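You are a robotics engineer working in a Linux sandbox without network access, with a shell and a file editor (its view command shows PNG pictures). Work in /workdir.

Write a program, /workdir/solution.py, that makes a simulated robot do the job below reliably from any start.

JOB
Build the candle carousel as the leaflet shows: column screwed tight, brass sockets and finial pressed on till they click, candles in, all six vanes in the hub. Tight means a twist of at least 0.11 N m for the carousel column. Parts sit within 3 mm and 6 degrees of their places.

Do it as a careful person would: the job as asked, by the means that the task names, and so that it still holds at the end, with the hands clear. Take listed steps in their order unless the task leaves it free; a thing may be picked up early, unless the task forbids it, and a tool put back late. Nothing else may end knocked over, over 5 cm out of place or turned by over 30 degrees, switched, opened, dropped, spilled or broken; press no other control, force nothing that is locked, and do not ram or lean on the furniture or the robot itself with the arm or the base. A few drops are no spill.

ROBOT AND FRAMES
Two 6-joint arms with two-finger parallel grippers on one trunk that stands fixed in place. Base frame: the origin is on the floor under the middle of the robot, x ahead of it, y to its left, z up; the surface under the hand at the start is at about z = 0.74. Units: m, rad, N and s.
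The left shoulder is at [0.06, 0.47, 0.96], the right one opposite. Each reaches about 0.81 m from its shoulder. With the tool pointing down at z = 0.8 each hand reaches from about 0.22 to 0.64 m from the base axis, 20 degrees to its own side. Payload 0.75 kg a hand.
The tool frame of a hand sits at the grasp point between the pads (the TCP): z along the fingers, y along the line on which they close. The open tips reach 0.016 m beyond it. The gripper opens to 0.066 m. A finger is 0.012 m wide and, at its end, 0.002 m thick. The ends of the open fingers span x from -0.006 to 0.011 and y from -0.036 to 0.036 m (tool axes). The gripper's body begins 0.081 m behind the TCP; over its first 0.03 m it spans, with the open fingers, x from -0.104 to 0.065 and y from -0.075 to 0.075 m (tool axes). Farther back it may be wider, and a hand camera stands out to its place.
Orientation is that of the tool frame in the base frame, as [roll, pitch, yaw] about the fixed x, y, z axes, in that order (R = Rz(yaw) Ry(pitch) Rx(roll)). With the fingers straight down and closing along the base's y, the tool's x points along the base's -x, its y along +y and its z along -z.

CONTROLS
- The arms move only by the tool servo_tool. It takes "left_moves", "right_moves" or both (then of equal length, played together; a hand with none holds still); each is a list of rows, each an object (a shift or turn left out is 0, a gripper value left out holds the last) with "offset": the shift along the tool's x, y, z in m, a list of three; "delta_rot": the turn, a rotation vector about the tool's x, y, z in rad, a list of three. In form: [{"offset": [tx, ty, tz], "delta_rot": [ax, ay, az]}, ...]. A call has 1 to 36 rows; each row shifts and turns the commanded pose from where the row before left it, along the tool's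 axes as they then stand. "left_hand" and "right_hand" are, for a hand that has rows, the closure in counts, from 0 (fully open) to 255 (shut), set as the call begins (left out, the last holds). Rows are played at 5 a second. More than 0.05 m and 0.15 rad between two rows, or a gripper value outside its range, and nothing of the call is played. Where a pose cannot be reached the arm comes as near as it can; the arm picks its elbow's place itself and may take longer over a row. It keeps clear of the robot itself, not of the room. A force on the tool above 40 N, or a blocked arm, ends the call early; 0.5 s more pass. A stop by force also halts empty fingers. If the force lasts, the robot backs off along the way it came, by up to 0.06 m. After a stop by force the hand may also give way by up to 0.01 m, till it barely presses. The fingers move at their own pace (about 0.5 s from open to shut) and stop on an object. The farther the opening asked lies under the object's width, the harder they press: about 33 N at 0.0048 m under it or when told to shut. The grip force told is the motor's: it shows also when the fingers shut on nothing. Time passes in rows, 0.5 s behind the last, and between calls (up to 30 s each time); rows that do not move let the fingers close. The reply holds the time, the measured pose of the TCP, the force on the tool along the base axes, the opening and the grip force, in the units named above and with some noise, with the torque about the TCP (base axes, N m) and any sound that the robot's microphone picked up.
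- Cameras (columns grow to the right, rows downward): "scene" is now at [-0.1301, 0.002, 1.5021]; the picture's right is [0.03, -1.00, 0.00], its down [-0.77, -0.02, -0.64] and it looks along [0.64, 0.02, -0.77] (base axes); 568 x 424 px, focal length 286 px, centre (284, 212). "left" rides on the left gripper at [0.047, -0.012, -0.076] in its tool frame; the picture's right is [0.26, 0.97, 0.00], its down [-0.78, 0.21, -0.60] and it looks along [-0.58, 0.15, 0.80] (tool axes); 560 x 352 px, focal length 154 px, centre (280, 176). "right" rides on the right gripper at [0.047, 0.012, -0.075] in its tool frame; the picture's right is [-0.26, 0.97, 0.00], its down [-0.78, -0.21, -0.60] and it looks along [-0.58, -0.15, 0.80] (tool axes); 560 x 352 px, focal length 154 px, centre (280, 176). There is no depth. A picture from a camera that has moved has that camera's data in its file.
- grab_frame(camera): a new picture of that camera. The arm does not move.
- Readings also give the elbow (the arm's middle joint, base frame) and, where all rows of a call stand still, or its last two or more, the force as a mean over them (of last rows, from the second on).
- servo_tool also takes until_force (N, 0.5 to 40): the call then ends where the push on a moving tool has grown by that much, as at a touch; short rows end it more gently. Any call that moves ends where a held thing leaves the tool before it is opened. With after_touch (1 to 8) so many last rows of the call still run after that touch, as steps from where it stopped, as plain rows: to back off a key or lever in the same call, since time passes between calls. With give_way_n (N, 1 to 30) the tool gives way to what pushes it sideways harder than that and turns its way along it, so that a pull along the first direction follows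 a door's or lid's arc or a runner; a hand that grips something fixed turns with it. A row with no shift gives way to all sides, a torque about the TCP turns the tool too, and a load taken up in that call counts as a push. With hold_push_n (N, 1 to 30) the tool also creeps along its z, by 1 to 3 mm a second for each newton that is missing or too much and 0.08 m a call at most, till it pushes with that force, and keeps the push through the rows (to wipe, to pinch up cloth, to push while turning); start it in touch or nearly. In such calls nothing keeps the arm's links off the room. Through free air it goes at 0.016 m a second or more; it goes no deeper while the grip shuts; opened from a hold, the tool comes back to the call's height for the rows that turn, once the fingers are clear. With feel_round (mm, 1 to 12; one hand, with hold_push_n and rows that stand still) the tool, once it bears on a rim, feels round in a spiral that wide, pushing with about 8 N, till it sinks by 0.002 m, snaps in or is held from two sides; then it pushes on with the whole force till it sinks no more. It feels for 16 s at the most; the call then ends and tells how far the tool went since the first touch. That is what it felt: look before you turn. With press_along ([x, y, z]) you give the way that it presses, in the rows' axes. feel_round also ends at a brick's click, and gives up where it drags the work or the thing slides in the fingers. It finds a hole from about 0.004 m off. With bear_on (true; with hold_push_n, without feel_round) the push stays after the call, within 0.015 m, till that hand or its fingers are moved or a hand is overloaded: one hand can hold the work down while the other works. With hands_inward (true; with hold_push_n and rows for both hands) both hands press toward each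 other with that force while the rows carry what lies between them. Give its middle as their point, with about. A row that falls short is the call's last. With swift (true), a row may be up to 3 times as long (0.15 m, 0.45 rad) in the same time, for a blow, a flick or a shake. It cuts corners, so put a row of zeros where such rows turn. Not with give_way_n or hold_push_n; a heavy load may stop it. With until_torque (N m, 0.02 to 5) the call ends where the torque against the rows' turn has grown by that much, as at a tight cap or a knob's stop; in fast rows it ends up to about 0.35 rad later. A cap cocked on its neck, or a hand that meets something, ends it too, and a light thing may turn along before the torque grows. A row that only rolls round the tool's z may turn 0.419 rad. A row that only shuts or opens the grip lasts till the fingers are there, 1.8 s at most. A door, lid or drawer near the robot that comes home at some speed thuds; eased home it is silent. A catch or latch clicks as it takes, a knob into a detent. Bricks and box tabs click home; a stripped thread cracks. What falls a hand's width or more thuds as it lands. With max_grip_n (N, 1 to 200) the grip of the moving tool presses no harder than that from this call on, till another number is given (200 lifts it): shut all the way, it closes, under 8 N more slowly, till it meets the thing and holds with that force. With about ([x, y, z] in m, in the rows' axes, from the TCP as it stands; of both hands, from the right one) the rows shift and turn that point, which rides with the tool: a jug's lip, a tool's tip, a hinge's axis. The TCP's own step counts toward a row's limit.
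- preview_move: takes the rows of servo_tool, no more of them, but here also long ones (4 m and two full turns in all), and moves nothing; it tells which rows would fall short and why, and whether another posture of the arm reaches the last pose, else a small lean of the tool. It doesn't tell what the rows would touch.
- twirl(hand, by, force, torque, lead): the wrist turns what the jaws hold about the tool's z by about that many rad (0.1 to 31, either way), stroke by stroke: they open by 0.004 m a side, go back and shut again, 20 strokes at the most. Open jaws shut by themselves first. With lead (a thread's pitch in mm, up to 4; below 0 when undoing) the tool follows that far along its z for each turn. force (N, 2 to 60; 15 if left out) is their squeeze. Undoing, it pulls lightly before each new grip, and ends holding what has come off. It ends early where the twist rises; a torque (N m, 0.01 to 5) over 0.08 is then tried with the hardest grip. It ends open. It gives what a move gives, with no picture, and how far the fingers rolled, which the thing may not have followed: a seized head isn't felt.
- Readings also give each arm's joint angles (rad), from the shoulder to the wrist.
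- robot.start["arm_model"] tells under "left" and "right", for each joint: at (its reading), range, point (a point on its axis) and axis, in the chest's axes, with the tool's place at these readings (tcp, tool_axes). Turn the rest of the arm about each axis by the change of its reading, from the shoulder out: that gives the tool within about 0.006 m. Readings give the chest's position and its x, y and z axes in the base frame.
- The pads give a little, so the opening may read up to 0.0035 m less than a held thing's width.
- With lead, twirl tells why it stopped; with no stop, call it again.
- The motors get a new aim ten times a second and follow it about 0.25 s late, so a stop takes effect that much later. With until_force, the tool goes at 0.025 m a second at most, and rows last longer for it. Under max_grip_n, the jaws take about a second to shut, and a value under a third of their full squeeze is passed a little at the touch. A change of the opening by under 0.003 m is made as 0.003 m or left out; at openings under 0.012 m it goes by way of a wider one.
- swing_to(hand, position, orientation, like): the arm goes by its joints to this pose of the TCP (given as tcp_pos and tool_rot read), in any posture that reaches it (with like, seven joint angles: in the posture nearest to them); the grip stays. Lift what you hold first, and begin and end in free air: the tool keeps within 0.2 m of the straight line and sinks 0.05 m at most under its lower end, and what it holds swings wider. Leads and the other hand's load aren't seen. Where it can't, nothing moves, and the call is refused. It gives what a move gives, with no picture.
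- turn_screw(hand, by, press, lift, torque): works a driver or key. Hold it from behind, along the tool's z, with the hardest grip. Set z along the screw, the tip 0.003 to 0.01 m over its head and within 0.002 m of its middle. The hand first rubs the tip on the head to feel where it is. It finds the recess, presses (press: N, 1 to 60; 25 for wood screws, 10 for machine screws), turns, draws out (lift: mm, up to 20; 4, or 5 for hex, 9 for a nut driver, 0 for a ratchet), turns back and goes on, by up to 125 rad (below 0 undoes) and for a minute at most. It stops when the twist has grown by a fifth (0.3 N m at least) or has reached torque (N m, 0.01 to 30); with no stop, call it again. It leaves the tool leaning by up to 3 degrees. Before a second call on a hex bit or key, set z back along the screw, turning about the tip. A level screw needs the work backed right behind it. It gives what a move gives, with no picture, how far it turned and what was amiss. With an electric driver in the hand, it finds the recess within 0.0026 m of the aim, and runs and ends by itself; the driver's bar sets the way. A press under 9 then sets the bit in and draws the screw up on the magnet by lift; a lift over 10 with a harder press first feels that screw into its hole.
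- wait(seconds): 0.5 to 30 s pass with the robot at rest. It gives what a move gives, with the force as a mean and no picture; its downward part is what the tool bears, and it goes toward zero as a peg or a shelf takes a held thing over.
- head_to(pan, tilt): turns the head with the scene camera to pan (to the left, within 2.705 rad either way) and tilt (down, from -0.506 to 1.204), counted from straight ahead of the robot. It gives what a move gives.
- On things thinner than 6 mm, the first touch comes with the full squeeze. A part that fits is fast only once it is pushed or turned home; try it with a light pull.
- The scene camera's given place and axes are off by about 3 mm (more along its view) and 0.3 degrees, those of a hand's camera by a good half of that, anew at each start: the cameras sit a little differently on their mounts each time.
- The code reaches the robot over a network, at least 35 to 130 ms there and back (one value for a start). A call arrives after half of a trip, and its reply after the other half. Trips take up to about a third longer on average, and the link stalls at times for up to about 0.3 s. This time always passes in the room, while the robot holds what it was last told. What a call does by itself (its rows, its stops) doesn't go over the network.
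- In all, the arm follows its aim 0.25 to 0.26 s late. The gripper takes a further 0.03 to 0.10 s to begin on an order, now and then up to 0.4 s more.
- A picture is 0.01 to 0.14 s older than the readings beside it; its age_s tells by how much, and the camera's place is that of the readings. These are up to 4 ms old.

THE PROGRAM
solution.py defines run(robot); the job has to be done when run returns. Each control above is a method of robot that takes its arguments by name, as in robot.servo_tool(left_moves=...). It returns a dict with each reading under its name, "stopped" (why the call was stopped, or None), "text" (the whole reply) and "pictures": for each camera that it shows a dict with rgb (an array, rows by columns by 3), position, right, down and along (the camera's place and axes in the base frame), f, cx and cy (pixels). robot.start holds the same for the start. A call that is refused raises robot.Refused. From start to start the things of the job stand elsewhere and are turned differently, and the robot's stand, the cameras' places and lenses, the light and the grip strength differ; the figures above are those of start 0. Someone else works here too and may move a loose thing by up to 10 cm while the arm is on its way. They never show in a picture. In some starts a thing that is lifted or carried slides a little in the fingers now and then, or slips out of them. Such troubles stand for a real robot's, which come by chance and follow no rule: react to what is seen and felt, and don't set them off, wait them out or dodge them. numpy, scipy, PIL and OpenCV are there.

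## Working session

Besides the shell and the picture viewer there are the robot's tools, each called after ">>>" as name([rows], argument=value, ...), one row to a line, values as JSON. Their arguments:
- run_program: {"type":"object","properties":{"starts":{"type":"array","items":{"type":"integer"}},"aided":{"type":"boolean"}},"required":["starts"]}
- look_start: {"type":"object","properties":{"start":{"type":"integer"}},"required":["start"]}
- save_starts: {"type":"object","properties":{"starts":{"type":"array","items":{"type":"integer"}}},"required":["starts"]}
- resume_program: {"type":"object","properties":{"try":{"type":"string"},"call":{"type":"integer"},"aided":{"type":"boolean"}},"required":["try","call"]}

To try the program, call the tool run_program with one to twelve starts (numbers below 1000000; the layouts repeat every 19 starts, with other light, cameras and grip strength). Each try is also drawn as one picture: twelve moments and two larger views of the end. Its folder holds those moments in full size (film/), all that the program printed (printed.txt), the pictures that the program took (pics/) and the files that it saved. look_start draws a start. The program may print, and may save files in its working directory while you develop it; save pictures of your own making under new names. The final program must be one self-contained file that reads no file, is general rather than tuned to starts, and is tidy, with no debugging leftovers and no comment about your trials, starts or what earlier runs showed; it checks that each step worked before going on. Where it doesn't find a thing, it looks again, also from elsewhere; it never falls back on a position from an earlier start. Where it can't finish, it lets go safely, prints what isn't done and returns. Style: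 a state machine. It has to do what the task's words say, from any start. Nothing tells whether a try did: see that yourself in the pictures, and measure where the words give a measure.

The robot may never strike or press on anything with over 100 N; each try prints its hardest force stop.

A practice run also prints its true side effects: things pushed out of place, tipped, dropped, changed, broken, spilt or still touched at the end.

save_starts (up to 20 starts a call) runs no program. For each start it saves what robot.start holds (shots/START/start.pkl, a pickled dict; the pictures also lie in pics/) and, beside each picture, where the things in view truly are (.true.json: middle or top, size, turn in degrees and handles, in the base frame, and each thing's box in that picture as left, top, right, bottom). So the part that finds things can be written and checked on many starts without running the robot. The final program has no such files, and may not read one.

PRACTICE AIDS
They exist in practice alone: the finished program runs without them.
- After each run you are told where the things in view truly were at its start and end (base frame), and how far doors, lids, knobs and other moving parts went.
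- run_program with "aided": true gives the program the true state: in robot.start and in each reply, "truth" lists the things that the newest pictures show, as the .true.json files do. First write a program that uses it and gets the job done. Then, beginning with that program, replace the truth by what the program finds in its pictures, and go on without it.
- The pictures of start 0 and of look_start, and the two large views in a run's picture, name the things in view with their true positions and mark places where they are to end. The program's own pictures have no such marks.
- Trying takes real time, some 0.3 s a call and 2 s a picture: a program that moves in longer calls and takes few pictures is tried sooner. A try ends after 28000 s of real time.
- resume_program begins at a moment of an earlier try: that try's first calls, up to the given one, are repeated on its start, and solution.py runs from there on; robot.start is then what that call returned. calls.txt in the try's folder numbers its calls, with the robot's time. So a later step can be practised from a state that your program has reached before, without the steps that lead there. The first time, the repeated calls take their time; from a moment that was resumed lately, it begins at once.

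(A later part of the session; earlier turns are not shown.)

```bash
cd /workdir/dev; cat m8_find.py
```

```text
# ----------------------------------------------------------- finding things

class Palette:
    """Tells materials apart by tone: log brightness, redness and blueness against the mat's."""

    TONES = {'green': ((-0.1, -0.03, -0.01), (0.17, 0.04, 0.03)), 'wood': ((-0.25, 0.36, -0.05), (0.38, 0.075, 0.08)),
             'dark': ((-1.1, 0.32, 0.28), (0.33, 0.075, 0.06)), 'red': ((-1.42, 1.33, 1.16), (0.35, 0.33, 0.26)),
             'brass': ((-0.44, 0.34, -0.6), (0.6, 0.13, 0.27)), 'cream': ((0.56, 0.03, 0.1), (0.15, 0.055, 0.055)),
             'table': ((0.0, 0.23, 0.02), (0.23, 0.06, 0.05)), 'other': ((-1.0, 0.0, 0.2), (1.8, 0.5, 0.5))}
    NAMES = list(TONES)[:6]
    SHEAR = np.array([[1, 0, 0], [0.11, 1, 0], [0, 0.7, 1]], np.float32)

    def __init__(self):
        self.cast, self.ground = {}, None

    @staticmethod
    def tones(view):
        rgb = cv2.GaussianBlur(view.rgb.astype(np.float32), (0, 0), 0.6)
        r, g, b = (np.log(rgb + 10) - 0.3 * np.log(280 - rgb)).transpose(2, 0, 1)
        return np.dstack([g, r - g, b - g])

    def ground_tones(self, view, tones, half):
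        pixel, depth = view.project(apply(self.ground, box(*np.linspace(-half, half, 40).T, (0,))))
        return sample(tones, pixel[view.sees(pixel, depth)])

    def balance(self, views, ground):
        """Learn each camera's colour cast from its pictures of the mat, which lies at a pose."""
        self.ground = ground
        for camera in {view.camera for view in views}:
            tones = np.vstack([self.ground_tones(v, self.tones(v), 0.9 * MAT_HALF) for v in views if v.camera == camera])
            self.cast[camera] = np.median(tones[:, 1:], 0)
        for view in views:
            view.cache.pop('materials', None)

    def materials(self, view):
        """Each pixel's likelihood (0 to 255) of showing each material."""
        if 'materials' not in view.cache:
            tones = self.tones(view)
            ground = self.ground_tones(view, tones, MAT_HALF + 0.04)
            level = np.percentile(ground[:, 0] if len(ground) > 40 else tones[np.isinf(view.near), 0], 60)
            tones = (tones - np.r_[level, self.cast[view.camera]].astype(np.float32)) @ self.SHEAR.T
            odds = np.dstack([(1 + np.square((tones - mean) / spread) @ np.ones(3, np.float32) / 6) ** -4.5 / spread.prod()
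                              for mean, spread in np.array(list(self.TONES.values()), np.float32)])
            view.cache['materials'] = (255 * odds[..., :6] / odds.sum(-1, keepdims=True)).astype(np.uint8)
        return view.cache['materials']

    def agreement(self, views, points, known=()):
        """How well the views agree that each point is of each material (0 to 1), leaving known things aside."""
        points = points.astype(np.float32)
        total, weight = np.zeros((len(points), 6), np.float32), np.full((len(points), 6), 0.03, np.float32)
        for view in views:
            local = (points - view.eye.astype(np.float32)) @ view.T[:3, :3].astype(np.float32)
            pixel = local[:, :2] * (np.float32(view.f) / np.maximum(local[:, 2:], 1e-3)) + view.centre.astype(np.float32)
            seen = np.flatnonzero(view.sees(pixel, local[:, 2]))
            free = np.ones((6,) + view.near.shape, np.uint8)
            for thing in known:
                for piece, name in zip(thing.shape.pieces, thing.shape.materials):
                    corners, depth = view.project(apply(thing.T, piece))
                    if name and depth.min() > 0.01:
                        outline, layer = cv2.convexHull(np.rint(corners).astype(np.int32)), free[self.NAMES.index(name)]
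                        cv2.polylines(cv2.fillConvexPoly(layer, outline, 0), [outline], True, 0, 3)
            u, v = np.rint(pixel[seen]).astype(int).T
            worth = (view.f / 700) ** 2 / np.maximum(np.square(local[seen]).sum(1, keepdims=True), 0.03)
            total[seen] += sample(self.materials(view), pixel[seen]) * free[:, v, u].T * worth
            weight[seen] += (155 + 100 * free[:, v, u].T) * worth
        return np.square(total / weight)


class Volume:
    """For each cell of a box, how well the views agree that it holds each material."""

    def __init__(self, palette, views, low, high, step, known=()):
        self.low, self.step = np.asarray(low, float), step
        size = np.rint((np.asarray(high) - self.low) / step).astype(int) + 1
        self.cells = (np.indices(size).reshape(3, -1).T * step + self.low).astype(np.float32)
        self.table = palette.agreement(views, self.cells, known).reshape(*size, 6)

    def near(self, shape, T, margin):
        near = np.flatnonzero(np.all(abs(self.cells - apply(T, shape.middle)) < shape.radius + margin, 1))
        return near[shape.depth_outside(apply(inv(T), self.cells[near])) < margin]

    def match(self, shape, poses):
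        """How much more of the shape's materials there is just inside it than just outside."""
        points, names, weights = shape.probes
        index = np.rint((apply(poses, points) - self.low) / self.step).astype(int)
        cells = np.ravel_multi_index(np.moveaxis(index, -1, 0), self.table.shape[:3], mode='clip')
        return self.table.reshape(-1, 6)[cells, [Palette.NAMES.index(name) for name in names]] @ weights


def best_views(views, points, count):
    """The views that show some points in most detail."""
    worth = [np.mean(view.sees(*view.project(points)) * (view.f / norm(points - view.eye)) ** 2) for view in views]
    return [views[k] for k in np.argsort(worth)[::-1][:count] if worth[k] > 0]


class Silhouettes:
    """Cut-outs of the views around one place, to compare with a shape's silhouettes."""

    def __init__(self, palette, views, shape, centre, others, reach):
        self.shape, self.size = shape, int(np.clip(2 * reach / 0.0009, 60, 130))
        self.names = sorted(set(filter(None, shape.materials)))
        size, layers, lenses, tiles = self.size, [Palette.NAMES.index(name) for name in self.names], [], []
        for view in views:
            T, f = pose(view.eye, arc(EZ, unit(centre - view.eye))), size / 2 * norm(centre - view.eye) / reach
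            lenses.append(np.array([[f, 0, size / 2, 0], [0, f, size / 2, 0], [0, 0, 1, 0]]) @ inv(T))
            rays = np.dstack([*(np.indices((size, size))[::-1] - size / 2) / f, np.ones((size, size))])
            pixel, depth = view.project(apply(T, rays * norm(centre - view.eye)))
            colour = [sample(smoothed(view, 0.6), pixel + step) for step in ((-.8, 0), (.8, 0), (0, -.8), (0, .8))]
            edges = edge_strength(*colour[:2]) ** 2 + edge_strength(*colour[2:]) ** 2
            tiles.append((*sample(palette.materials(view), pixel).transpose(2, 0, 1)[layers] / 255,
                          edges / (edges + 0.25 ** 2), view.sees(pixel, depth)))
        *shown, edges, seen = np.swapaxes(tiles, 0, 1)
        self.lenses, self.canvas = np.array(lenses), np.zeros(np.shape(shown), np.uint8)
        for other, T in others:
            self.draw([(self.names.index(name), self.pixels(piece, T[None])[0])
                       for piece, name in zip(other.pieces, other.materials) if name in self.names])
        weight = seen * (self.canvas == 0)
        shown = shown - np.sum(shown * weight, (2, 3), keepdims=True) / (weight.sum((2, 3), keepdims=True) + 1)
        self.image = np.stack([shown * weight, edges * weight, weight], -1).astype(np.float32).reshape(-1, size, 3)

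    def pixels(self, corners, poses):
        p = np.c_[corners, np.ones(len(corners))] @ np.swapaxes(self.lenses @ poses[:, None], -1, -2)
        return np.clip(8 * p[..., :2] / np.maximum(p[..., 2:], 0.01), -9999, 9999).astype(np.int32, order='C')

    def draw(self, pieces):
        for layer, outlines in pieces:
            for tile, corners in zip(self.canvas[layer], outlines):
                cv2.fillConvexPoly(tile, cv2.convexHull(corners), 1, cv2.LINE_8, 3)

    def match(self, poses):
        """How well the pictures show the shape's materials over its silhouettes and edges around them (0 to 1)."""
        pieces = [(self.names.index(name), self.pixels(piece[::1 + len(piece) // 48], poses))
                  for piece, name in zip(self.shape.pieces, self.shape.materials) if name]
        scores, whole = [], np.sum(self.image[..., 0] ** 2) + 1e-6
        for k in range(len(poses)):
            self.canvas[:] = 0
            self.draw([(layer, outlines[k]) for layer, outlines in pieces])
            mask = self.canvas.reshape(-1, self.size)
            shown, _, weight, _ = cv2.mean(self.image, mask)
            _, edges, rim, _ = cv2.mean(self.image, mask - cv2.erode(mask, None))
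            scores.append(0.6 * shown * np.sqrt(cv2.countNonZero(mask) / (weight + 1e-6) / whole) + 0.4 * edges / (rim + 0.05))
        return np.array(scores)


def climb(poses, judge, centre, spread, rng, counts, trials):
    """Improve many poses by trial, going on with fewer and fewer of the best. `judge` mends and scores them."""
    poses, scores = judge(poses)
    for k, count in enumerate(counts):
        keep = np.argsort(-scores)[:count]
        poses, scores = poses[keep], scores[keep]
        for _ in range(max(1, trials // len(keep))):
            change = rng.normal(size=(len(keep), 6)) * (rng.random((len(keep), 6)) < 0.5) * spread * 0.35 ** (k / len(counts))
            middle = apply(poses, centre)
            tried, tried_scores = judge(pose(middle + change[:, :3], change[:, 3:]) @ shift(-middle) @ poses)
            better = tried_scores > scores
            poses[better], scores[better] = tried[better], tried_scores[better]
    return poses[np.argsort(-scores)]


def distinct(shape, poses, angle):
    """The first of each group of poses that are turned alike."""
    keys = poses[:, :3, 2]
    if shape.order:
        spin = shape.order * np.arctan2(poses[:, 1, 0], poses[:, 0, 0])
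        keys = np.c_[keys, np.cos(spin) / shape.order, np.sin(spin) / shape.order]
    kept = []
    while len(poses):
        kept.append(poses[0])
        apart = norm(keys - keys[0]) > angle
        poses, keys = poses[apart], keys[apart]
    return np.array(kept)


def find_level(palette, views, shape, guess, reach, spin, rng):
    """A fit for a big level thing, within a reach (x, y) and a turn of a guess."""
    corners, margin = apply(guess, shape.corners), np.r_[np.add(reach, 0.05), 0]
    volume = Volume(palette, views, corners.min(0) - margin, corners.max(0) + margin, 0.007 + 0.015 * shape.radius)
    fits = []
    for x, y, yaw in rng.uniform(-1, 1, (4, 3, 1500)) * np.r_[reach, spin][:, None]:
        T = climb(guess @ shift(x, y, 0) @ turn(2, yaw), lambda poses: (poses, volume.match(shape, poses)),
                  np.zeros(3), np.array([0.03, 0.03, 0, 0, 0, min(spin, 0.06)]), rng, [100, 30, 10], 500)[0]
        fits.append(refine(shape, T, views, reach=(10, 8, 6, 4, 3, 2, 1.5), spread=(0.02, 0.02, 1e-4, 1e-4, 1e-4, 0.1)))
        fits[-1].worth = fits[-1].score + volume.match(shape, T[None])[0]
    return max(fits, key=lambda fit: fit.worth)


def turn_to_pins(palette, views, T):
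    """The foot's pose, turned about its axis to where the brass of its pins shows."""
    brass = palette.agreement(views, apply(T, ring(62, 22, 180) / 1000))[:, Palette.NAMES.index('brass')]
    brass = ndimage.gaussian_filter1d(np.sqrt(brass).reshape(4, -1).sum(0), 1.0, mode='wrap')
    return T @ turn(2, brass.argmax() * np.pi / 90 - np.pi / 4)


def find_held(shape, held, lens, down):
    """A fit for a part between the fingers (tool's frame), which may have slid, most likely downward, or pivoted there.
    The highlights on brass can look like a pivot, so those light parts are taken to slide only."""
    def fit_from(T):
        spread = (0.0005, 0.0001, 0.0005, 0.003, 0.003, 0.003) if shiny else (0.001, 0.0001, 0.001, 0.003, 0.02, 0.003)
        return refine(shape, T, [lens], reach=(4, 3, 2, 1.5, 1.2), spread=spread)

    def worth(fit):
        slide = apply(fit.T @ inv(held), pads) - pads
        return fit.score - 10 * abs(slide @ down) - 35 * norm(np.cross(slide, down)) - 0.2 * norm(rotvec(fit.T @ inv(held)))

    shiny, pads, down = shape.materials[0] == 'brass', Gripper.TIP - 0.004 * EZ, unit(down * [1, 0, 1])
    pivots = shift(pads) @ turn(1, np.radians(np.outer((-1, 1), (3, 6, 10, 14, 18, 24, 30)).ravel())) @ shift(-pads)
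    slides = shift(box((-0.006, -0.003, 0, 0.002, 0.004, 0.006, 0.009), (-0.003, 0, 0.003), (0,)) @ [down, np.cross(down, EY), EY])
    best, margin = fit_from(held), 0.04 if shape.radius > 0.03 else 0.14
    for _ in range(3):
        other = max(map(fit_from, (slides if shiny else np.vstack([pivots, slides])) @ best.T), key=worth)
        if worth(other) < worth(best) + margin:
            break
        best, margin = other, 0.02
    return best


def credible(shape):
    """The worth from which a fit counts as a part. Big shapes are less often matched by chance."""
    return 0.78 if shape.radius > 0.045 else 0.9


class Search:
    """Looks for parts that lie about within a box."""

    def __init__(self, palette, views, mat, known, low, high, rng):
        self.palette, self.views, self.mat, self.rng = palette, views, mat, rng
        self.volume, self.known = Volume(palette, views, low, high, 0.003, known), []
        self.foot = next(thing.middle[:2] for thing in known if thing.kind == 'foot')
        for thing in known:
            self.explain(thing.shape, thing.T)

    def explain(self, shape, T):
        self.volume.table.reshape(-1, 6)[self.volume.near(shape, T, 0.005)] = 0
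        self.known.append((shape, T))

    def grounded(self, shape, poses, float_up_to):
        points = apply(poses, shape.skin[::len(shape.skin) // 150 + 1])
        gap = np.min(heights(self.mat.T, points) - FOOT_HEIGHT * (norm(points[..., :2] - self.foot) < FOOT_RADIUS), 1)
        lift = np.clip(gap, 0, float_up_to)
        return shift(0, 0, lift - gap) @ poses

    def guesses(self, shape, cells, counts):
        """Poses in which the shape might rest with its main material at the cells, the likeliest first."""
        def judge(poses):
            poses = self.grounded(shape, poses, 0)
            return poses, self.volume.match(shape, poses)

        rng, hull = self.rng, ConvexHull(shape.corners)
        a, b, c = np.moveaxis(shape.corners[hull.simplices], 1, 0)
        area = norm(np.cross(b - a, c - a))
        down = hull.equations[rng.choice(len(area), len(cells), p=area / area.sum()), :3]
        down[::8] = -EZ
        poses = turn(2, rng.uniform(0, 2 * np.pi, len(cells))) @ laid(down)
        points, names, weights = shape.probes
        inner = rng.choice(points[(weights > 0) & (names == shape.materials[0])], len(cells))
        poses = shift(cells - np.einsum('nij,nj->ni', poses[:, :3, :3], inner)) @ poses
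        spread = np.array([0.007, 0.007, 0, 0, 0, 0.007 / shape.radius + 0.07])
        return climb(poses, judge, shape.middle, spread, rng, counts, 3000)

    def leads(self, shape):
        """Cells of one place after another where the part may be, the likeliest first."""
        volume = self.volume
        for _ in range(30):
            mass = volume.table[..., Palette.NAMES.index(shape.materials[0])].astype(float)
            mass = np.maximum(mass - ndimage.uniform_filter(mass, (25, 25, 1)), 0).ravel() ** 2 + 1e-12
            if mass.max() < 0.002:
                return
            best = self.guesses(shape, volume.cells[self.rng.choice(len(mass), 6000, p=mass / mass.sum())], [2000, 1000, 300])[0]
            near = volume.near(shape, best, 0.012)
            if len(near):
                yield volume.cells[self.rng.choice(near, 1500, p=mass[near] / mass[near].sum())]
                volume.table.reshape(-1, 6)[near] *= 0.55

    def find(self, kinds, seeds=()):
        """Fits for as many of these kinds of part (all of one material) as can be seen."""
        wanted, found, doubtful = list(kinds), [], []

        def accept(fit, least):
            surface = apply(fit.T, SHAPES[fit.kind].skin)
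            apart = all(np.mean(shape.depth_outside(apply(inv(T), surface)) < 0.001) < 0.35 for shape, T in self.known)
            if fit.kind in wanted and fit.worth > least and apart:
                wanted.remove(fit.kind)
                found.append(fit)
                self.explain(SHAPES[fit.kind], fit.T)

        for kind, T in seeds:
            if self.volume.match(SHAPES[kind], T[None])[0] > 0.08:
                accept(self.fit(kind, T[None], ()), 1.1)
        for cells in itertools.islice(self.leads(SHAPES[kinds[0]]), len(wanted) + 8 if wanted else 0):
            fits = [self.fit(kind, self.guesses(SHAPES[kind], cells, [1000, 700, 500, 500])) for kind in sorted(set(kinds))]
            doubtful.append(max(fits, key=lambda fit: fit.worth))
            accept(doubtful[-1], 1.15)
            if not wanted:
                break
        for fit in sorted(doubtful, key=lambda fit: -fit.worth):
            accept(fit, credible(SHAPES[fit.kind]) + 0.02)
        return found

    def fit(self, kind, poses, counts=(30, 20, 12, 8, 6)):
        """The pose near some rough ones that the pictures bear out best."""
        def likely(poses):
            return silhouettes.match(poses) - 3 * (apply(poses, shape.middle)[:, 2] - centre[2]) - 0.03 * (poses[:, 2, 2] < -0.7)

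        def judge(poses):
            poses = self.grounded(shape, poses, 0.016)
            return poses, likely(poses)

        shape, widths = SHAPES[kind], (3, 2.5, 2, 1.5, 1.2)
        centre, reach = apply(poses[0], shape.middle), 1.25 * shape.radius + 0.01
        poses = distinct(shape, poses[norm(apply(poses, shape.middle) - centre) < shape.radius], 0.15)[:100]
        views = best_views(self.views, apply(poses[0], shape.probes[0]), 9)
        near = [(other, T) for other, T in self.known if other.depth_outside(apply(inv(T), centre)) < reach + 0.03]
        silhouettes = Silhouettes(self.palette, views, shape, centre, near, reach)
        spread = np.repeat([0.003, 0.08 + 0.003 / shape.radius], 3)
        upright = shift(centre - shape.middle) @ turn(2, np.arange(6) * 0.17)
        upright = climb(upright, judge, shape.middle, spread * [1, 1, 1, 0, 0, 1], self.rng, (6, 3, 2), 24)[0]
        poses = distinct(shape, climb(poses, judge, shape.middle, spread, self.rng, counts, 130), 0.06)[:4]
        fits = [refine(shape, T, views, near, reach=widths) for T in poses]
        for T in [max(fits, key=lambda fit: fit.score).T, upright]:
            down = shape.rests[np.argmin(shape.rests @ T[2, :3])]
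            T = self.grounded(shape, turned(T, arc(T[:3, :3] @ down, -EZ), apply(T, shape.middle))[None], 0.016)[0]
            fits.append(refine(shape, T, views, near, reach=widths, spread=(0.01, 0.01, 0.01, 0.01, 0.01, 0.2)))
        for fit, cover in zip(fits, likely(np.array([fit.T for fit in fits]))):
            fit.kind, fit.worth = kind, fit.score + cover
        return max(fits, key=lambda fit: fit.worth + 0.02 * (fit in fits[len(poses):]))
```

```bash
cd /workdir/dev; cat m3_shape.py m4_world.py; cat st.py
```

```text
# ------------------------------------------------------------------ shapes

def ring(radius, z, count=32, centre=(0.0, 0.0), phase=0.0):
    a = phase + 2 * np.pi * np.arange(count) / count
    return np.c_[centre[0] + radius * np.cos(a), centre[1] + radius * np.sin(a), np.full(count, float(z))]


def lathe(*profile, **options):
    """Corners of a convex turned piece, from (radius, z) pairs."""
    return np.vstack([ring(r, z, **options) for r, z in profile])


def box(xs, ys, zs):
    return np.array(list(itertools.product(xs, ys, zs)), float)


def planes_of(corners):
    equations = ConvexHull(corners).equations
    return equations[np.unique(equations.round(5) + 0.0, axis=0, return_index=True)[1]]


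def ray_spans(planes, eye, rays):
    """Where the rays eye + t * ray enter and leave a convex piece."""
    room = -(planes[:, :3] @ eye + planes[:, 3])
    rate = rays @ planes[:, :3].T
    t = room / np.where(abs(rate) < 1e-12, 1e-12, rate)
    return np.where(rate < -1e-12, t, -np.inf).max(-1), np.where(rate >= -1e-12, t, np.inf).min(-1)


class Field:
    """Signed distance to a set of convex pieces (m), tabulated out to a reach."""

    def __init__(self, pieces, step, reach):
        corners = np.vstack(pieces)
        self.low, self.step = corners.min(0) - reach, step
        solid = np.zeros(np.ceil((np.ptp(corners, axis=0) + 2 * reach) / step).astype(int) + 1, bool)
        for piece in pieces:
            block = tuple(slice(int(a), int(b) + 2) for a, b in zip(*(np.array([piece.min(0), piece.max(0)]) - self.low) / step))
            cells = np.moveaxis(np.mgrid[block], 0, -1) * step + self.low
            inside = np.ones(cells.shape[:-1], bool)
            for plane in planes_of(piece):
                inside &= cells @ plane[:3] + plane[3] < 0.45 * step
            solid[block] |= inside
        table = ndimage.distance_transform_edt(~solid) - np.maximum(ndimage.distance_transform_edt(solid) - 1, 0)
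        self.table = np.minimum(table * step, reach).astype(np.float32)

    def __call__(self, points):
        index = [np.clip(((points[..., k] - self.low[k]) / self.step + 0.5).astype(np.int32), 0, n - 1)
                 for k, n in enumerate(self.table.shape)]
        return self.table[tuple(index)]


def skin(pieces, spacing):
    """Points spread over the surfaces of convex pieces."""
    points = []
    for piece in pieces:
        for a, b, c in piece[ConvexHull(piece).simplices]:
            n = int(max(norm(b - a), norm(c - a), norm(c - b)) / spacing * 1.5) + 1
            i, j = np.nonzero(np.add.outer(np.arange(n + 1), np.arange(n + 1)) <= n)
            points.append(a + np.outer(i / n, b - a) + np.outer(j / n, c - a))
    points = np.vstack(list(pieces) + points)
    return points[np.unique(np.rint(points / spacing), axis=0, return_index=True)[1]]


class Shape:
    """Convex pieces (material, corners in mm) and the rims of holes, sampled along their edges.
    It looks the same at `order` turns about its z axis; at every turn if that is 0."""

    def __init__(self, pieces, rims=(), spacing=1.5, order=0):
        self.order = order
        self.pieces = [np.asarray(corners) / 1000 for _, corners in pieces]
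        self.materials = [material for material, _ in pieces]
        self.planes = [planes_of(p) for p in self.pieces]
        self.corners = np.vstack(self.pieces)
        self.middle = (self.corners.min(0) + self.corners.max(0)) / 2
        self.radius = norm(self.corners - self.middle).max()
        edges = []
        for k, piece in enumerate(self.pieces):
            hull = ConvexHull(piece)
            for i, j in zip(*np.nonzero(hull.neighbors > np.arange(len(hull.neighbors))[:, None])):
                n1, n2 = hull.equations[i, :3], hull.equations[hull.neighbors[i, j], :3]
                if n1 @ n2 < 0.99995:
                    edges.append((*piece[np.delete(hull.simplices[i], j)], n1, n2, k))
        for loop, normal in rims:
            loop = np.asarray(loop) / 1000
            edges += [(a, b, normal, normal, -1) for a, b in zip(loop, np.roll(loop, -1, 0))]
        rows, due = [], 0.5
        for a, b, n1, n2, k in edges:
            due += norm(b - a) * 1000 / spacing
            count, due = int(due), due % 1
            rows += [(*(a + (b - a) * (i + 0.5) / count), *unit(b - a), *n1, *n2, k) for i in range(count)]
        rows = np.array(rows)
        self.points, self.tangents, self.n1, self.n2 = np.split(rows[:, :12], 4, axis=1)
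        self.owner = rows[:, 12].astype(int)
        self.crease = (np.sum(self.n1 * self.n2, 1) < 0.8) | (self.owner < 0)
        self.margin = 0.002 * spacing
        self.skin = skin(self.pieces, self.margin)

    def probes(self):
        """Points just inside and just outside the edges, their materials and their signed weights."""
        out, names = unit(self.n1 + self.n2), np.array(self.materials)[self.owner]
        outside = self.points + 1.3 * self.margin * out
        fit = (self.owner >= 0) & names.astype(bool) & (self.depth_outside(outside) > 0.6 * self.margin)
        groups = [np.flatnonzero(fit & (names == name)) for name in sorted(set(names[fit]))]
        shares, count = np.sqrt([len(group) for group in groups]), 70 if self.radius < 0.1 else 300
        keep = np.concatenate([np.random.default_rng(0).choice(group, int(count * share / shares.sum()))
                               for group, share in zip(groups, shares)])
        return (np.vstack([(self.points - 0.7 * self.margin * out)[keep], outside[keep]]), np.tile(names[keep], 2),
                np.repeat([1, -1], len(keep)) / len(keep))

    def rests(self):
        """The directions (shape's frame) that can point down while it lies still on a level top."""
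        planes, centre = planes_of(self.corners), np.argwhere(self.field.table <= 0).mean(0) * self.field.step + self.field.low
        feet = centre - planes[:, :3] * (planes @ np.r_[centre, 1])[:, None]
        return planes[(feet @ planes[:, :3].T + planes[:, 3]).max(1) < 1e-6, :3]

    def field(self):
        return Field(self.pieces, max(0.001, self.radius / 50), 0.03)

    def outline(self, eye):
        """Edge samples seen from the eye (shape's frame): indices, outward ways, outer or not."""
        sight = eye - self.points
        front1, front2 = np.sum(self.n1 * sight, 1) > 0, np.sum(self.n2 * sight, 1) > 0
        index = np.flatnonzero((front1 != front2) | (self.crease & front1))
        outer = (front1 != front2)[index]
        out = unit(np.cross(self.tangents[index], sight[index]))
        out *= np.where(np.sum(out * (self.n1 + self.n2)[index], 1) < 0, -1, 1)[:, None]
        rays = self.points[index] + 1e-4 * out - eye
        slack = 4e-4 / norm(rays)
        seen = np.ones(len(index), bool)
        for k, planes in enumerate(self.planes):
            enter, leave = ray_spans(planes, eye, rays)
            hit = (enter < leave) & (leave > 0) & (self.owner[index] != k)
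            seen &= ~(hit & (enter < 1 - slack))
            outer &= ~hit
        return index[seen], out[seen], outer[seen]

    def hides(self, T, eye, points):
        """Which base-frame points this shape at T hides from the eye."""
        back = inv(T)
        eye = apply(back, eye)
        rays = apply(back, points) - eye
        along = np.clip((rays @ (self.middle - eye)) / np.sum(rays * rays, -1), 0, 1)
        near = np.flatnonzero(norm(eye + rays * along[:, None] - self.middle) < self.radius)
        hidden = np.zeros(len(rays), bool)
        for planes in self.planes if len(near) else ():
            enter, leave = ray_spans(planes, eye, rays[near])
            hidden[near] |= (enter < leave) & (leave > 0) & (enter < 1 - 6e-4 / norm(rays[near]))
        return hidden

    def depth_outside(self, points):
        """About how far points (shape's frame) lie outside it; below zero inside."""
        return np.min([(points @ p[:, :3].T + p[:, 3]).max(-1) for p in self.planes], 0)


# ------------------------------------------------------------ edge fitting

COLOUR_AXES = np.array([[0.3, 0.4, 0.3], [1.3, -1.3, 0.0], [0.6, 0.6, -1.2]], np.float32)


def smoothed(view, blur):
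    if blur not in view.cache:
        view.cache[blur] = cv2.GaussianBlur(view.rgb.astype(np.float32) @ COLOUR_AXES.T, (0, 0), blur)
    return view.cache[blur]


def seen_edges(shape, T, view, others=(), most=160):
    """The shape's visible edge samples: places, pixels, pixel normals, weights and outer flags."""
    index, out, outer = shape.outline(apply(inv(T), view.eye))
    keep = np.unique(np.linspace(0, len(index) - 1, min(most, len(index))).astype(int))
    index, out, outer = index[keep], out[keep], outer[keep]
    X = apply(T, shape.points[index])
    pixel, depth = view.project(X)
    along = view.project(X + 1e-4 * shape.tangents[index] @ T[:3, :3].T)[0] - pixel
    normal = unit(along[:, ::-1] * [1, -1])
    outward = view.project(X + 1e-4 * out @ T[:3, :3].T)[0] - pixel
    normal *= np.where(np.sum(normal * outward, 1) < 0, -1, 1)[:, None]
    good = view.sees(pixel, depth)
    for other, where in [*others, *view.hiders]:
        good &= ~other.hides(where, view.eye, X)
    weight = np.minimum(1, norm(along) * depth / (1e-4 * view.f)) * np.where(outer | (shape.owner[index] < 0), 1, 0.4)
    return X[good], pixel[good], normal[good], weight[good], outer[good]


def edge_strength(before, after):
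    """Colour step between two samples, for the brightness there."""
    return norm(after - before) / (25 + 0.25 * (before[..., 0] + after[..., 0]))


def nearest_edges(view, pixel, normal, reach):
    """For each sample, the offset along its normal to the likeliest edge, and that edge's worth."""
    steps = np.arange(-np.ceil(2 * reach) - 3, np.ceil(2 * reach) + 3.5) / 2
    side = normal[:, None, ::-1] * [0.7, -0.7]
    line = pixel[:, None] + steps[:, None] * normal[:, None]
    image = smoothed(view, 0.6)
    profile = (sample(image, line + side) + sample(image, line - side)) / 2
    slope = norm(profile[:, 3:] - profile[:, :-3])
    strength = edge_strength(profile[:, :-3], profile[:, 3:])[:, 1:-1]
    left, middle, right = slope[:, :-2], slope[:, 1:-1], slope[:, 2:]
    offset = steps[2:-3] + 0.25 + 0.25 * (left - right) / np.minimum(left - 2 * middle + right, -1e-6)
    worth = np.where((middle >= left) & (middle > right), strength ** 2 / (strength ** 2 + 0.22 ** 2), 0)
    best = np.arange(len(pixel)), (worth * np.exp(-(offset / reach) ** 2)).argmax(1)
    return np.clip(offset[best], -reach, reach), worth[best]


class Fit:
    """A pose with how well the pictures bear it out (0 to 1) and how much of it was seen."""

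    def __init__(self, T, score, seen, information):
        self.T, self.score, self.seen, self.information = T, score, seen, information


def edge_terms(parts, centre, view, others, width):
    """Normal equations for shifting and turning (shape, pose) parts about a centre onto a view's
    edges, and how much of their outline matches out of how much."""
    H, b, match = np.zeros((6, 6)), np.zeros(6), np.zeros(2)
    for k, (shape, T) in enumerate(parts):
        X, pixel, normal, weight, _ = seen_edges(shape, T, view, list(others) + parts[:k] + parts[k + 1:])
        if len(X) < 4:
            continue
        offset, worth = nearest_edges(view, pixel, normal, width)
        depth = (X - view.eye) @ view.T[:3, 2]
        slope = (pixel - view.centre) / view.f
        push = (np.c_[normal, -np.sum(normal * slope, 1)] * (view.f / depth)[:, None]) @ view.T[:3, :3].T
        J = np.c_[push, np.cross(X - centre, push)]
        weight = weight * min(1.0, np.ptp(pixel, axis=0).sum() * 2.0 / len(X))
        w = weight * worth / (1 + (offset / (0.45 * width)) ** 2) / (0.8 * width) ** 2
        H += (J.T * w) @ J
        b += J.T @ (w * offset)
        match += np.sum(weight * worth * np.exp(-(offset / 0.9) ** 2)), weight.sum()
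    return H, b, match


def refine(shape, T, views, others=(), riders=(), reach=(4, 3, 2, 1.5, 1.2), spread=(0.01, 0.2)):
    """Pull a shape, with its riders (shape, place), onto the pictures' edges. It moves about its
    middle; `spread` (m and rad, one figure each or one for each base axis) holds it to the first guess."""
    first, stiffness = T, np.diag(np.repeat(spread, 6 // len(spread)) ** -2.0)
    for step, width in enumerate(tuple(reach) + (reach[-1],)):
        centre, parts = apply(T, shape.middle), [(shape, T)] + [(rider, T @ place) for rider, place in riders]
        H, b, (hit, total) = map(sum, zip(*(edge_terms(parts, centre, view, others, width) for view in views)))
        if step == len(reach):
            return Fit(T, hit / (total + 1e-6), total, H)
        away = np.r_[centre - apply(first, shape.middle), rotvec(T @ inv(first))]
        move = np.linalg.solve(H + stiffness, b - stiffness @ away)
        T = shift(move[:3]) @ turned(T, move[3:], centre)


def polish(rig, views, bodies):
    """Calibrate further on the edges of level bodies: things that lie at a known height."""
    first, prior = rig.errors(), 0.15 * rig.information + np.diag(rig.SPREAD ** -2)
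    stiffness = np.diag(np.array([0.05, 0.05, 0.0003, 0.0003, 0.0003, 0.2]) ** -2)
    heights = [body[0].T[2, 3] for body in bodies]
    for width in (10, 8, 6, 5, 4, 3, 2.5, 2, 1.5, 1.5, 1.2, 1.2):
        shifts, turns = rig.rates(views)
        H, b, terms = prior.copy(), prior @ (first - rig.errors()), []
        for body, height in zip(bodies, heights):
            T = body[0].T
            own, mixed = stiffness.copy(), np.zeros((6, len(first)))
            pull = stiffness @ np.r_[0, 0, height - T[2, 3], arc(T[:3, 2], EZ)]
            for view, d_eye, d_turn in zip(views, shifts, turns):
                Hv, bv, _ = edge_terms([(thing.shape, thing.T) for thing in body], T[:3, 3], view, (), width)
                D = -np.c_[d_eye + np.cross(d_turn, T[:3, 3] - view.eye), d_turn].T
                own, mixed, pull = own + Hv, mixed + Hv @ D, pull + bv
                H, b = H + D.T @ Hv @ D, b + D.T @ bv
            terms.append(np.linalg.solve(own, np.c_[pull, mixed]))
            H, b = H - mixed.T @ terms[-1][:, 1:], b - mixed.T @ terms[-1][:, 0]
        change = np.linalg.solve(H, b)
        rig.adopt(rig.errors() + change, views)
        for body, term in zip(bodies, terms):
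            move = term[:, 0] - term[:, 1:] @ change
            body[0].place = shift(move[:3]) @ turned(body[0].T, move[3:])

# --------------------------------------------------------------- clearance

def slabs(*layers):
    return np.vstack([box(xs, ys, (z,)) for z, xs, ys in layers])


class Gripper:
    """The right hand's bulk in its tool frame; a finger is given from its tip's inner face outward."""

    TIP = np.array([0.003, 0.0, 0.016])
    WIDEST = 0.066
    FINGER = slabs((16, (-2.5, 8.5), (0, 1.8)), (-50, (-25, 26), (7, 10)), (-33, (-16, 17), (28,)),
                   (-44, (-21, 17), (35,)), (-58, (-27, 17), (35,)), (-78, (-27, 20), (9, 31))) / 1000
    BODY = [p / 1000 for p in (
        box((-26, 24), (-77, 77), (-102, -77)),
        slabs((-70, (40, 58), (-6, 28)), (-82, (20, 66), (-6, 28)), (-100, (20, 62), (-6, 28))),
        slabs((-94, (-102, -92), (-25, 25)), (-120, (-113, -40), (-25, 25)), (-140, (-80, -40), (-25, 25))),
        box((-42, 20), (-27, 27), (-135, -86)), lathe((43, -135), (43, -225), count=12))]
    FOREARM = 0.04

    def __init__(self):
        self.finger, self.body = Field([self.FINGER], 0.001, 0.04), Field(self.BODY, 0.003, 0.04)
        self.finger_planes = planes_of(self.FINGER)
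        self.bulk = np.vstack(self.BODY + [self.BODY[1] * [1, -1, 1]])

    def fingers(self, opening):
        return [(self.FINGER + [0, opening / 2, 0]) * [1, side, 1] for side in (-1, 1)]

    def finger_gap(self, local, opening):
        return self.finger(np.stack([local[..., 0], abs(local[..., 1]) - opening / 2, local[..., 2]], -1))

    def finger_depths(self, view, seat):
        """For each pixel of a hand camera, the depth at which a finger hides what lies beyond."""
        height, width = view.rgb.shape[:2]
        pixels = np.stack(np.meshgrid(np.arange(0.5, width, 2), np.arange(0.5, height, 2)), -1)
        rays = np.dstack([(pixels - view.centre) / view.f, np.ones(pixels.shape[:2])]) @ seat[:3, :3].T
        depth = np.full(pixels.shape[:2], np.inf, np.float32)
        for side in (-1, 1):
            mirror = np.array([1, side, 1])
            enter, leave = ray_spans(self.finger_planes, seat[:3, 3] * mirror - [0, view.opening / 2, 0], rays * mirror)
            depth = np.where((enter < leave) & (leave > 0), np.minimum(depth, enter), depth)
        depth[-12:] = 0
        return cv2.resize(ndimage.minimum_filter(depth, 3).astype(np.float32), (width, height), interpolation=cv2.INTER_NEAREST)
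"""st.py RUNS: per-run digest"""
import sys,re,glob
for pat in sys.argv[1:]:
  for d in sorted(glob.glob(f'/workdir/runs/{pat}*')):
    out=[]; n=0; kind=''; l='0'
    for l in open(d+'/log.txt'):
        w=l.split()
        if len(w)<2: continue
        if w[1]=='peck': n+=1
        if w[1]=='check':
            t=re.search(r'tilt (\d+)/',l); out.append(f"{w[2][:2]}{n}"+('' if float(w[3])>.3 else '?')+('t'+t.group(1) if t and int(t.group(1))>(5 if w[2]=='vane' else 2) else '')); n=0
        if w[1]=='down': out.append('.')
        if w[1]=='reseat': out.append('RESEAT')
        if w[1]=='TROUBLE': out.append(f"[{w[0]} {' '.join(w[2:])[:70].replace('stopped in row','stop').replace('the ','')}]")
        if w[1]=='==' and w[2] in('seek','inspect','finish','screw'): out.append(f'{w[2]}@{w[0]}')
    print(d.split('/')[-1],l.split()[0],' '.join(out).replace('. ','.'))
```

```bash
cd /workdir/dev; cat fc.py lg.sh; ls ../runs | tail -30; python3 fc.py 038_start29 1268 1284; python3 fc.py 038_start34 610 626
```

```text
"""fc.py RUN a b: forces etc per call"""
import sys,pickle,numpy as np
run=sys.argv[1]; a,b=map(int,sys.argv[2:4]); i=0
with open(f'/workdir/runs/{run}/calls.pkl','rb') as f:
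    while i<=b:
        try: n,k,r=pickle.load(f)
        except Exception: break
        if i>=a and isinstance(r,dict) and 'left_tcp_pos' in r:
            h=k.get('hand') or ('left' if 'left_moves' in k else 'right')
            print(i,n[:5],h[0],len(k.get(h+'_moves',[])),r['t'],(np.array(r[h+'_tcp_pos'])*1000).round().astype(int),np.round(r[h+'_ft_force']).astype(int),round(r[h+'_gripper_width']*1000,1),r[h+'_grip_force'],{x:y for x,y in k.items() if not x.endswith('moves') and n=='servo_tool'} or '',(r['stopped'] or '')[:60])
        i+=1
#!/bin/bash
# lg.sh RUN from to [all]
if [ -z "$4" ]; then X='^[0-9]* \(pins\|stroke\|slide\|press\|close\|== \|sunk\|shut\|peck\)'; else X='^zzz'; fi
awk -v a=$2 -v b=$3 '$1>=a && $1<=b' /workdir/runs/$1/log.txt | grep -v "$X" | sed 's/ r\[[^]]*\]//; s/stopped in row/stop/; s/the commanded pose.*//' | uniq | cut -c1-150
032_start2
032_start3
032_start5
032_start8
033_start5
034_start5
035_start8
036_start20
036_start23
036_start25
036_start26
036_start28
036_start30
036_start31
036_start33
037_start31
038_start19
038_start21
038_start22
038_start24
038_start27
038_start29
038_start32
038_start34
038_start35
040_start21
041_start21
042_start21
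042_start24
043_start21
1268 servo l 3 1895.3 [311 400 783] [-6  0  2] 23.8 0.0  
1269 servo l 3 1896.5 [311 400 783] [-6  0  2] 23.9 0.2  
1270 servo l 3 1897.6 [311 400 783] [-2  0 -2] 23.8 0.1  
1271 servo l 6 1899.6 [312 398 783] [-3 -3  0] 10.0 32.1 {'max_grip_n': 200, 'left_hand': 255} 
1272 servo l 3 1900.8 [309 403 787] [  0  -5 -18] 9.5 32.6  
1273 servo l 3 1901.9 [310 404 787] [ -1  -3 -16] 9.6 31.8  
1274 servo l 3 1903.1 [309 404 792] [  0  -5 -16] 9.7 32.0  
1275 servo l 3 1904.2 [309 404 792] [  0  -5 -17] 9.6 32.2  
1276 servo l 3 1905.4 [309 404 798] [  1  -6 -17] 9.8 32.0  
1277 servo l 3 1906.5 [310 405 799] [  0  -4 -17] 9.8 31.6  
1278 servo l 6 1908.3 [310 404 825] [ -2   2 -16] 9.0 32.2  
1280 servo l 23 1912.2 [376 294 826] [ 1 -1  0] 0.0 25.1  stopped in row 11 (left hand): the held thing left the tool;
1281 swing l 0 1913.0 [375 292 825] [ 2  0 -1] 0.0 24.7  
1282 servo l 5 1914.5 [375 292 825] [ 2  0 -1] 0.0 25.3 {'left_hand': 255} 
1283 servo l 3 1915.9 [375 292 825] [ 2  0 -1] 21.0 0.1 {'max_grip_n': 200, 'left_hand': 172} 
1284 servo l 4 1917.2 [364 287 853] [-1  1 -3] 21.0 0.1  
611 servo l 3 984.9 [ 420 -140  797] [-6  7  2] 26.9 0.1  
612 servo l 3 986.1 [ 420 -141  798] [ 2 -2  0] 26.9 0.1  
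613 servo l 6 988.7 [ 420 -141  799] [-2  3  1] 11.9 12.7 {'max_grip_n': 15, 'left_hand': 255} 
614 servo l 3 989.9 [ 420 -141  799] [ 4 -7 -2] 11.9 13.4  
615 servo l 3 991.6 [ 420 -140  800] [  8 -10  -3] 11.8 13.2  
616 servo l 3 992.8 [ 419 -140  800] [ 4 -6 -6] 11.9 13.1  
617 servo l 3 994.0 [ 419 -140  800] [ 5 -7 -6] 11.9 12.7  
618 servo l 3 995.2 [ 418 -138  800] [  5 -10  -8] 11.9 13.1  
619 servo l 3 996.4 [ 418 -138  801] [ 10 -12  -7] 11.9 12.9  
620 servo l 6 998.2 [ 416 -138  801] [ 5 -9 -9] 11.8 12.7  
622 servo l 15 1000.6 [443 -48 807] [ 3 -4  0] 0.0 0.1  stopped in row 5 (left hand): the held thing left the tool; 
623 swing l 0 1001.4 [442 -49 806] [-1  0 -1] 0.0 0.0  
624 servo l 5 1003.0 [442 -49 806] [-1  1  0] 0.0 0.2 {'left_hand': 255} 
625 servo l 3 1004.4 [442 -48 806] [-4  4  0] 25.1 0.2 {'max_grip_n': 200, 'left_hand': 160} 
626 servo l 3 1005.6 [446 -31 821] [ 8 -8 -3] 25.1 0.1  
```

```bash
cd /workdir/dev; python3 st.py 038; cat m1_kin.py | sed -n 1,130p
```

```text
038_start19 1878 ......co1 screw@279 .so1 .so1 .so1 .seek@676 .so2? ca10 .ca3 .ca3 [1268 a pose is out of reach] .inspect@1282 ca5 hu1 va1 va1 RESEAT va0 va1 va2 va4 va2 RESEAT va0 .fi1 RESEAT fi0 inspect@1865 finish@1878
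038_start21 1661 ....co1 screw@202 so1 so1 so1? .so1 ca1 ca1 ca1 ca1 hu4 .va1 .va1 va1 ......
038_start22 64 
038_start24 2075 ...co1 screw@178 so1 so1 .so1? .so1? ca1 ca1 ca1 ca1 hu12 .va1 ..va18 va2 .va1 .va1 .[1738 stop 12 (right hand): force on tool passed its limit] [1744 stop 9 (right hand): arm was blocked (hand on something ] .inspect@1760 seek@1773 seek@1823 seek@1873 seek@1924 seek@1974 seek@2024 finish@2074
038_start27 1891 inspect@72 ..co2 screw@193 .so1 .so1? .so1 .so1? .ca16 ..ca16 ca2 .ca1 hu1 va1 va1 va1 va4 va2 va1 .fi4 RESEAT fi0 inspect@1879 finish@1891
038_start29 1873 ....co1 screw@210 so1 so1 so1 .so1? ca1 ca1 ca1 ca1 hu2 .va3 va3 ..va1 ..va4 [1280 stop 11 (left hand): held thing left tool; comma] inspect@1284 seek@1296 ...seek@1611 seek@1623 .seek@1722 seek@1772 seek@1822 finish@1873
038_start32 1049 seek@65 seek@115 seek@166 ....co1 screw@359 screw@379 [513 stop 6 (left hand): held thing left tool; comman] inspect@517 seek@529 seek@551 seek@574 .so4 so7? seek@927 seek@950 seek@973 [1049 stop 5 (left hand): force on tool passed its limit a]
038_start34 1827 ..co2 screw@182 .so1 .so1 .so1 .so1? [622 stop 5 (left hand): held thing left tool; comman] inspect@626 seek@638 ca3 .ca19 ca1 .ca1 hu2 va1 va1 seek@1362 va1 va2 va1 va3? va0 .[1645 there is no clear way] inspect@1648 fi2 RESEAT fi0 inspect@1724 seek@1736 seek@1759 [1782 no way to take a socket] inspect@1785 [1797 no way to take a candle] inspect@1800 [1812 no way to take a socket] inspect@1815 finish@1827
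038_start35 65 
"""Builds the candle carousel: column, sockets, candles, hub, vanes, finial."""
import collections
import contextlib
import copy
import functools
import itertools

import cv2
import numpy as np
from scipy import ndimage
from scipy.sparse import csgraph
from scipy.spatial import ConvexHull, cKDTree
from scipy.spatial.transform import Rotation

# ---------------------------------------------------------------- geometry

EX, EY, EZ = np.eye(3)
HANDS = ('left', 'right')


def unit(v):
    v = np.asarray(v, float)
    return v / np.maximum(np.linalg.norm(v, axis=-1, keepdims=True), 1e-12)


def norm(v):
    return np.linalg.norm(v, axis=-1)


def wrap(angle, period=2 * np.pi):
    return (angle + period / 2) % period - period / 2


def turn(axis, angle):
    """Homogeneous turn about coordinate axis 0, 1 or 2; the angle may be an array."""
    angle = np.asarray(angle, float)
    T = np.zeros(angle.shape + (4, 4))
    i, j = (axis + 1) % 3, (axis + 2) % 3
    T[..., axis, axis] = T[..., 3, 3] = 1
    T[..., i, i] = T[..., j, j] = np.cos(angle)
    T[..., j, i] = np.sin(angle)
    T[..., i, j] = -np.sin(angle)
    return T


def shift(x, y=None, z=None):
    p = np.asarray(x, float) if y is None else np.stack(np.broadcast_arrays(x, y, z), -1)
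    T = np.zeros(p.shape[:-1] + (4, 4)) + np.eye(4)
    T[..., :3, 3] = p
    return T


def pose(position, rotvec=(0, 0, 0)):
    T = shift(position)
    T[..., :3, :3] = Rotation.from_rotvec(rotvec).as_matrix()
    return T


def rotvec(T):
    return Rotation.from_matrix(T[..., :3, :3]).as_rotvec()


def inv(T):
    out = np.zeros_like(T)
    out[..., :3, :3] = np.swapaxes(T[..., :3, :3], -1, -2)
    out[..., :3, 3] = -np.einsum('...ij,...j->...i', out[..., :3, :3], T[..., :3, 3])
    out[..., 3, 3] = 1
    return out


def apply(T, points):
    """Points (n, 3) or one point under one pose or a stack of poses."""
    points = np.asarray(points, float)
    if points.ndim == 1:
        return T[..., :3, :3] @ points + T[..., :3, 3]
    return points @ np.swapaxes(T[..., :3, :3], -1, -2) + T[..., None, :3, 3]


def turned(T, vector, centre=None):
    """T turned by a base-frame rotation vector about a point (its own origin by default)."""
    centre = T[:3, 3] if centre is None else np.asarray(centre)
    return pose(centre, vector) @ shift(-centre) @ T


def arc(a, b):
    """The least rotation vector that takes direction a to direction b."""
    axis = np.cross(a, b)
    if norm(axis) < 1e-9 and np.dot(a, b) < 0:
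        axis = np.cross(a, EX if abs(a[0]) < 0.9 else EY) * 1e-9
    return unit(axis) * np.arctan2(norm(axis), np.dot(a, b))


def angle_between(a, b):
    return np.arccos(np.clip(np.sum(unit(a) * unit(b), -1), -1, 1))


def blend(A, B, s):
    return pose(A[:3, 3] + s * (B[:3, 3] - A[:3, 3]), s * rotvec(B @ inv(A))) @ shift(-A[:3, 3]) @ A


def laid(down):
    """The turn about the origin that makes a direction (or each of several) point down."""
    return turn(1, np.arccos(np.clip(-down[..., 2], -1, 1))) @ turn(2, -np.arctan2(down[..., 1], down[..., 0]))


def levelled(T, height):
    return shift(T[0, 3], T[1, 3], height) @ turn(2, np.arctan2(T[1, 0], T[0, 0]))


def spin_toward(T, reference):
    """The angle about its own z axis that brings T nearest to a reference pose."""
    M = inv(T) @ reference
    return np.arctan2(M[1, 0] - M[0, 1], M[0, 0] + M[1, 1])


def alike(T, reference, order):
    """T spun about its z axis toward a reference pose, by whole parts of a turn, or freely if order is 0."""
    spin = spin_toward(T, reference)
    return T @ turn(2, spin - wrap(spin, 2 * np.pi / order) if order else spin)


def hand_pose(position, azimuth=0.0, lean=0.0, roll=0.0):
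    """Fingers down, leaning to point toward the azimuth, the camera trailing when roll is 0."""
    return shift(position) @ turn(2, azimuth) @ turn(1, np.pi - np.asarray(lean)) @ turn(2, roll)


# -------------------------------------------------------------- kinematics

class Chain:
    """One arm's links, with the errors of its readings (joint zeros, sag, camera seat)."""
```

```bash
cd /workdir/dev; ./lg.sh 038_start32 470 530 all | cut -c1-140; ./lg.sh 038_start32 780 930 all | grep -v "^[0-9]* press \(5\|10\|15\|20\|24\|28\) " | cut -c1-130
```

```text
482 stroke 4 104.3 23.5 [0. 0.2] [0.02 0.05 0.04 0.03 0.07 0.04 0.07 0.15 0.39]
497 mat 0.37 674 d[0.4 1.1 -0. ]
497 align socket 0.13 299 15.5
497 audit socket False 0.11 311 d[1.2 -1.3 -0.2] TRUE d[92.4 -345.6 -27.4] tilt 0/0
497 audit socket False 0.1 357 d[-0.3 -1.  0.6] TRUE d[242. 308.7 -17.4] tilt 0/0
497 audit socket False 0.09 280 d[-1.3 1.1 0.1] TRUE d[219.3 224. -17.4] tilt 0/0
497 audit socket False 0.11 360 d[1.1 0.4 -0.1] TRUE d[134.6 246.7 -17.4] tilt 0/0
497 audit column True 0.45 435 d[0.4 0.4 0.4] TRUE d[2.3 -0.3 1.9] tilt 0/0
497 == choose column 1610s
497 plan socket 4.4 w19.7 L45@[60 -142]t0(0.7) L45@[61 77]t0(0.8) L0@[61 77]t0(0.0) L0(0.1)
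497 == approach socket 1612s
503 refit socket [(1.36), (1.36)] d[2.3 -0. -1. ]
503 plan socket 3.4 w19.7 L45@[62 -142]t0(-0.3) L45@[56 74]t0(0.8) L0@[56 74]t0(0.0) L0(0.1)
503 == grasp socket 1623s
507 close 0.56 0.5 d[-0. -0.1 0.2]
510 shut [-0.7 -0.  0.3] width 18.5 19.7
512 held 0.47 69 d[-0.2 0. -0.3] w 18.5 TRUE d[90.9 -240.7 -14.7] tilt 0/0
512 == set_down socket 1640s
513   [513 servo_tool t=964.9] stop 6 (left hand): the held thing left the tool; 
513 TROUBLE stop 6 (left hand): the held thing left the tool; 
513 == recover socket 1644s
517 == choose socket 1647s
517 == inspect socket 1647s
529 mat 0.39 644 d[-0.2 0.5 -0. ]
529 align socket 0.14 306 13.4
529 audit socket False 0.09 340 d[1.4 -0.5 -0.1] TRUE d[93.5 -344.7 -27.4] tilt 0/0
529 audit socket False 0.09 332 d[-0.7 0.5 0.1] TRUE d[242.8 308.1 -17.4] tilt 0/0
529 audit socket False 0.1 321 d[-0.7 2.1 -0.1] TRUE d[218.7 223.8 -17.4] tilt 0/0
529 audit socket False 0.13 319 d[1.6 1. -0.3] TRUE d[134.4 248. -17.4] tilt 0/0
529 audit column True 0.43 410 d[0.1 0.7 0.2] TRUE d[2.6 0. 1.9] tilt 0/0
529 == choose socket 1672s
529 == seek socket 1672s
782 shut [0.6 -0.5 0.1] width 18.8 19.7
784 held 0.59 76 d[-3.4 0.1 -0.4] w 18.8 TRUE d[2. -1.2 2. ] tilt 1/12
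784 == mount socket 2325s
790 held 0.53 76 d[0.1 0. -0.5] w 18.8 TRUE d[-0.3 -0.  1.6] tilt 11/1
790 built foot 0.6 133 d[-0.2 0.1 0.8] TRUE d[1.8 -0.4 0.4] tilt 0/0 yaw 163/-16
790 audit socket False 0.06 317 d[0.9 0.6 0. ] TRUE d[20.4 -19.1 64.8] tilt 11/0
800 peck [0. 0.] [0.7 -0.6 5.7] tool [-0.9 -0.2 -0.2]
810 held 0.51 78 d[1. 0. 0.2] w 18.5 TRUE d[0.7 0.2 1.4] tilt 11/0
813 peck [-0.5 0.5] [-0.3 0.6 6.4] tool [0.5 0.4 0.1]
823 held 0.54 78 d[1.1 0. 0.3] w 18.5 TRUE d[0.8 -0.3 1.6] tilt 9/1
829 peck [-1.2 0. ] [-0.4 -0.4 6. ] tool [0.1 -0.5 0. ]
839 held 0.51 78 d[0.3 -0.  0.2] w 18.5 TRUE d[0.9 -0.7 2. ] tilt 9/1
842 peck [-1.8 1. ] [-1.4 0.  6.7] tool [1.2 -0.7 0.2]
852 held 0.5 78 d[0.2 -0.  0.1] w 18.5 TRUE d[0.9 -0.3 1.9] tilt 10/0
856 peck [1.8 0. ] [3.7 -0.7 6.1] tool [-3.4 1.3 -0.7]
866 held 0.53 79 d[0.3 -0.  0.1] w 18.5 TRUE d[0.7 0.1 2. ] tilt 10/1
867 == mount socket 2639s
873 held 0.63 79 d[0.2 0. -0.1] w 18.5 TRUE d[1.1 -0.5 2.4] tilt 9/1
873 built foot 0.53 123 d[1.7 -1.  0.6] TRUE d[2.1 -0.4 0.7] tilt 0/0 yaw 163/-11
873 audit socket False 0.07 298 d[-0.4 -0.1 -0. ] TRUE d[49.6 -3.9 32.1] tilt 9/0
882 peck [0. 0.] [0.1 -0.1 7.2] tool [-0.1 -0. -0. ]
892 held 0.49 80 d[0.3 -0.  0.1] w 18.5 TRUE d[0.9 -0.8 1.3] tilt 10/0
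901 peck [-0.8 0.5] [-0.7 0.2 6.4] tool [0.7 -0.1 0.1]
907 == release socket 2764s
910 == check socket 2772s
914 built foot 0.58 79 d[1.5 -1.3 0.6] TRUE d[2.5 -1.1 0.6] tilt 0/0 yaw 162/-12
914 check socket 0.24 208 d[-0.4 -0.4 -0.4] TRUE d[-2.5 3.2 0. ] tilt 0/0
927 mat 0.35 609 d[0.7 -1.3 0. ]
927 align socket 0.58 378 12.5
927 audit socket True 0.2 348 d[-0.3 0.1 0. ] TRUE d[10.9 85.7 0.6] tilt 0/0
927 audit socket False 0.1 316 d[-2.5 -0.3 -0.4] TRUE d[98. 76.2 0.6] tilt 0/0
927 audit socket False 0.11 297 d[-0.7 2. -0.3] TRUE d[88.6 -10.9  0.6] tilt 0/0
927 audit socket True 0.6 379 d[-0.7 -1.  0. ] TRUE d[1.4 -1.5 0.6] tilt 0/0
927 audit column True 0.43 483 d[0.2 0.5 0.7] TRUE d[2.7 -0.6 1.9] tilt 0/0
927 == choose socket 2801s
927 == seek socket 2801s
```

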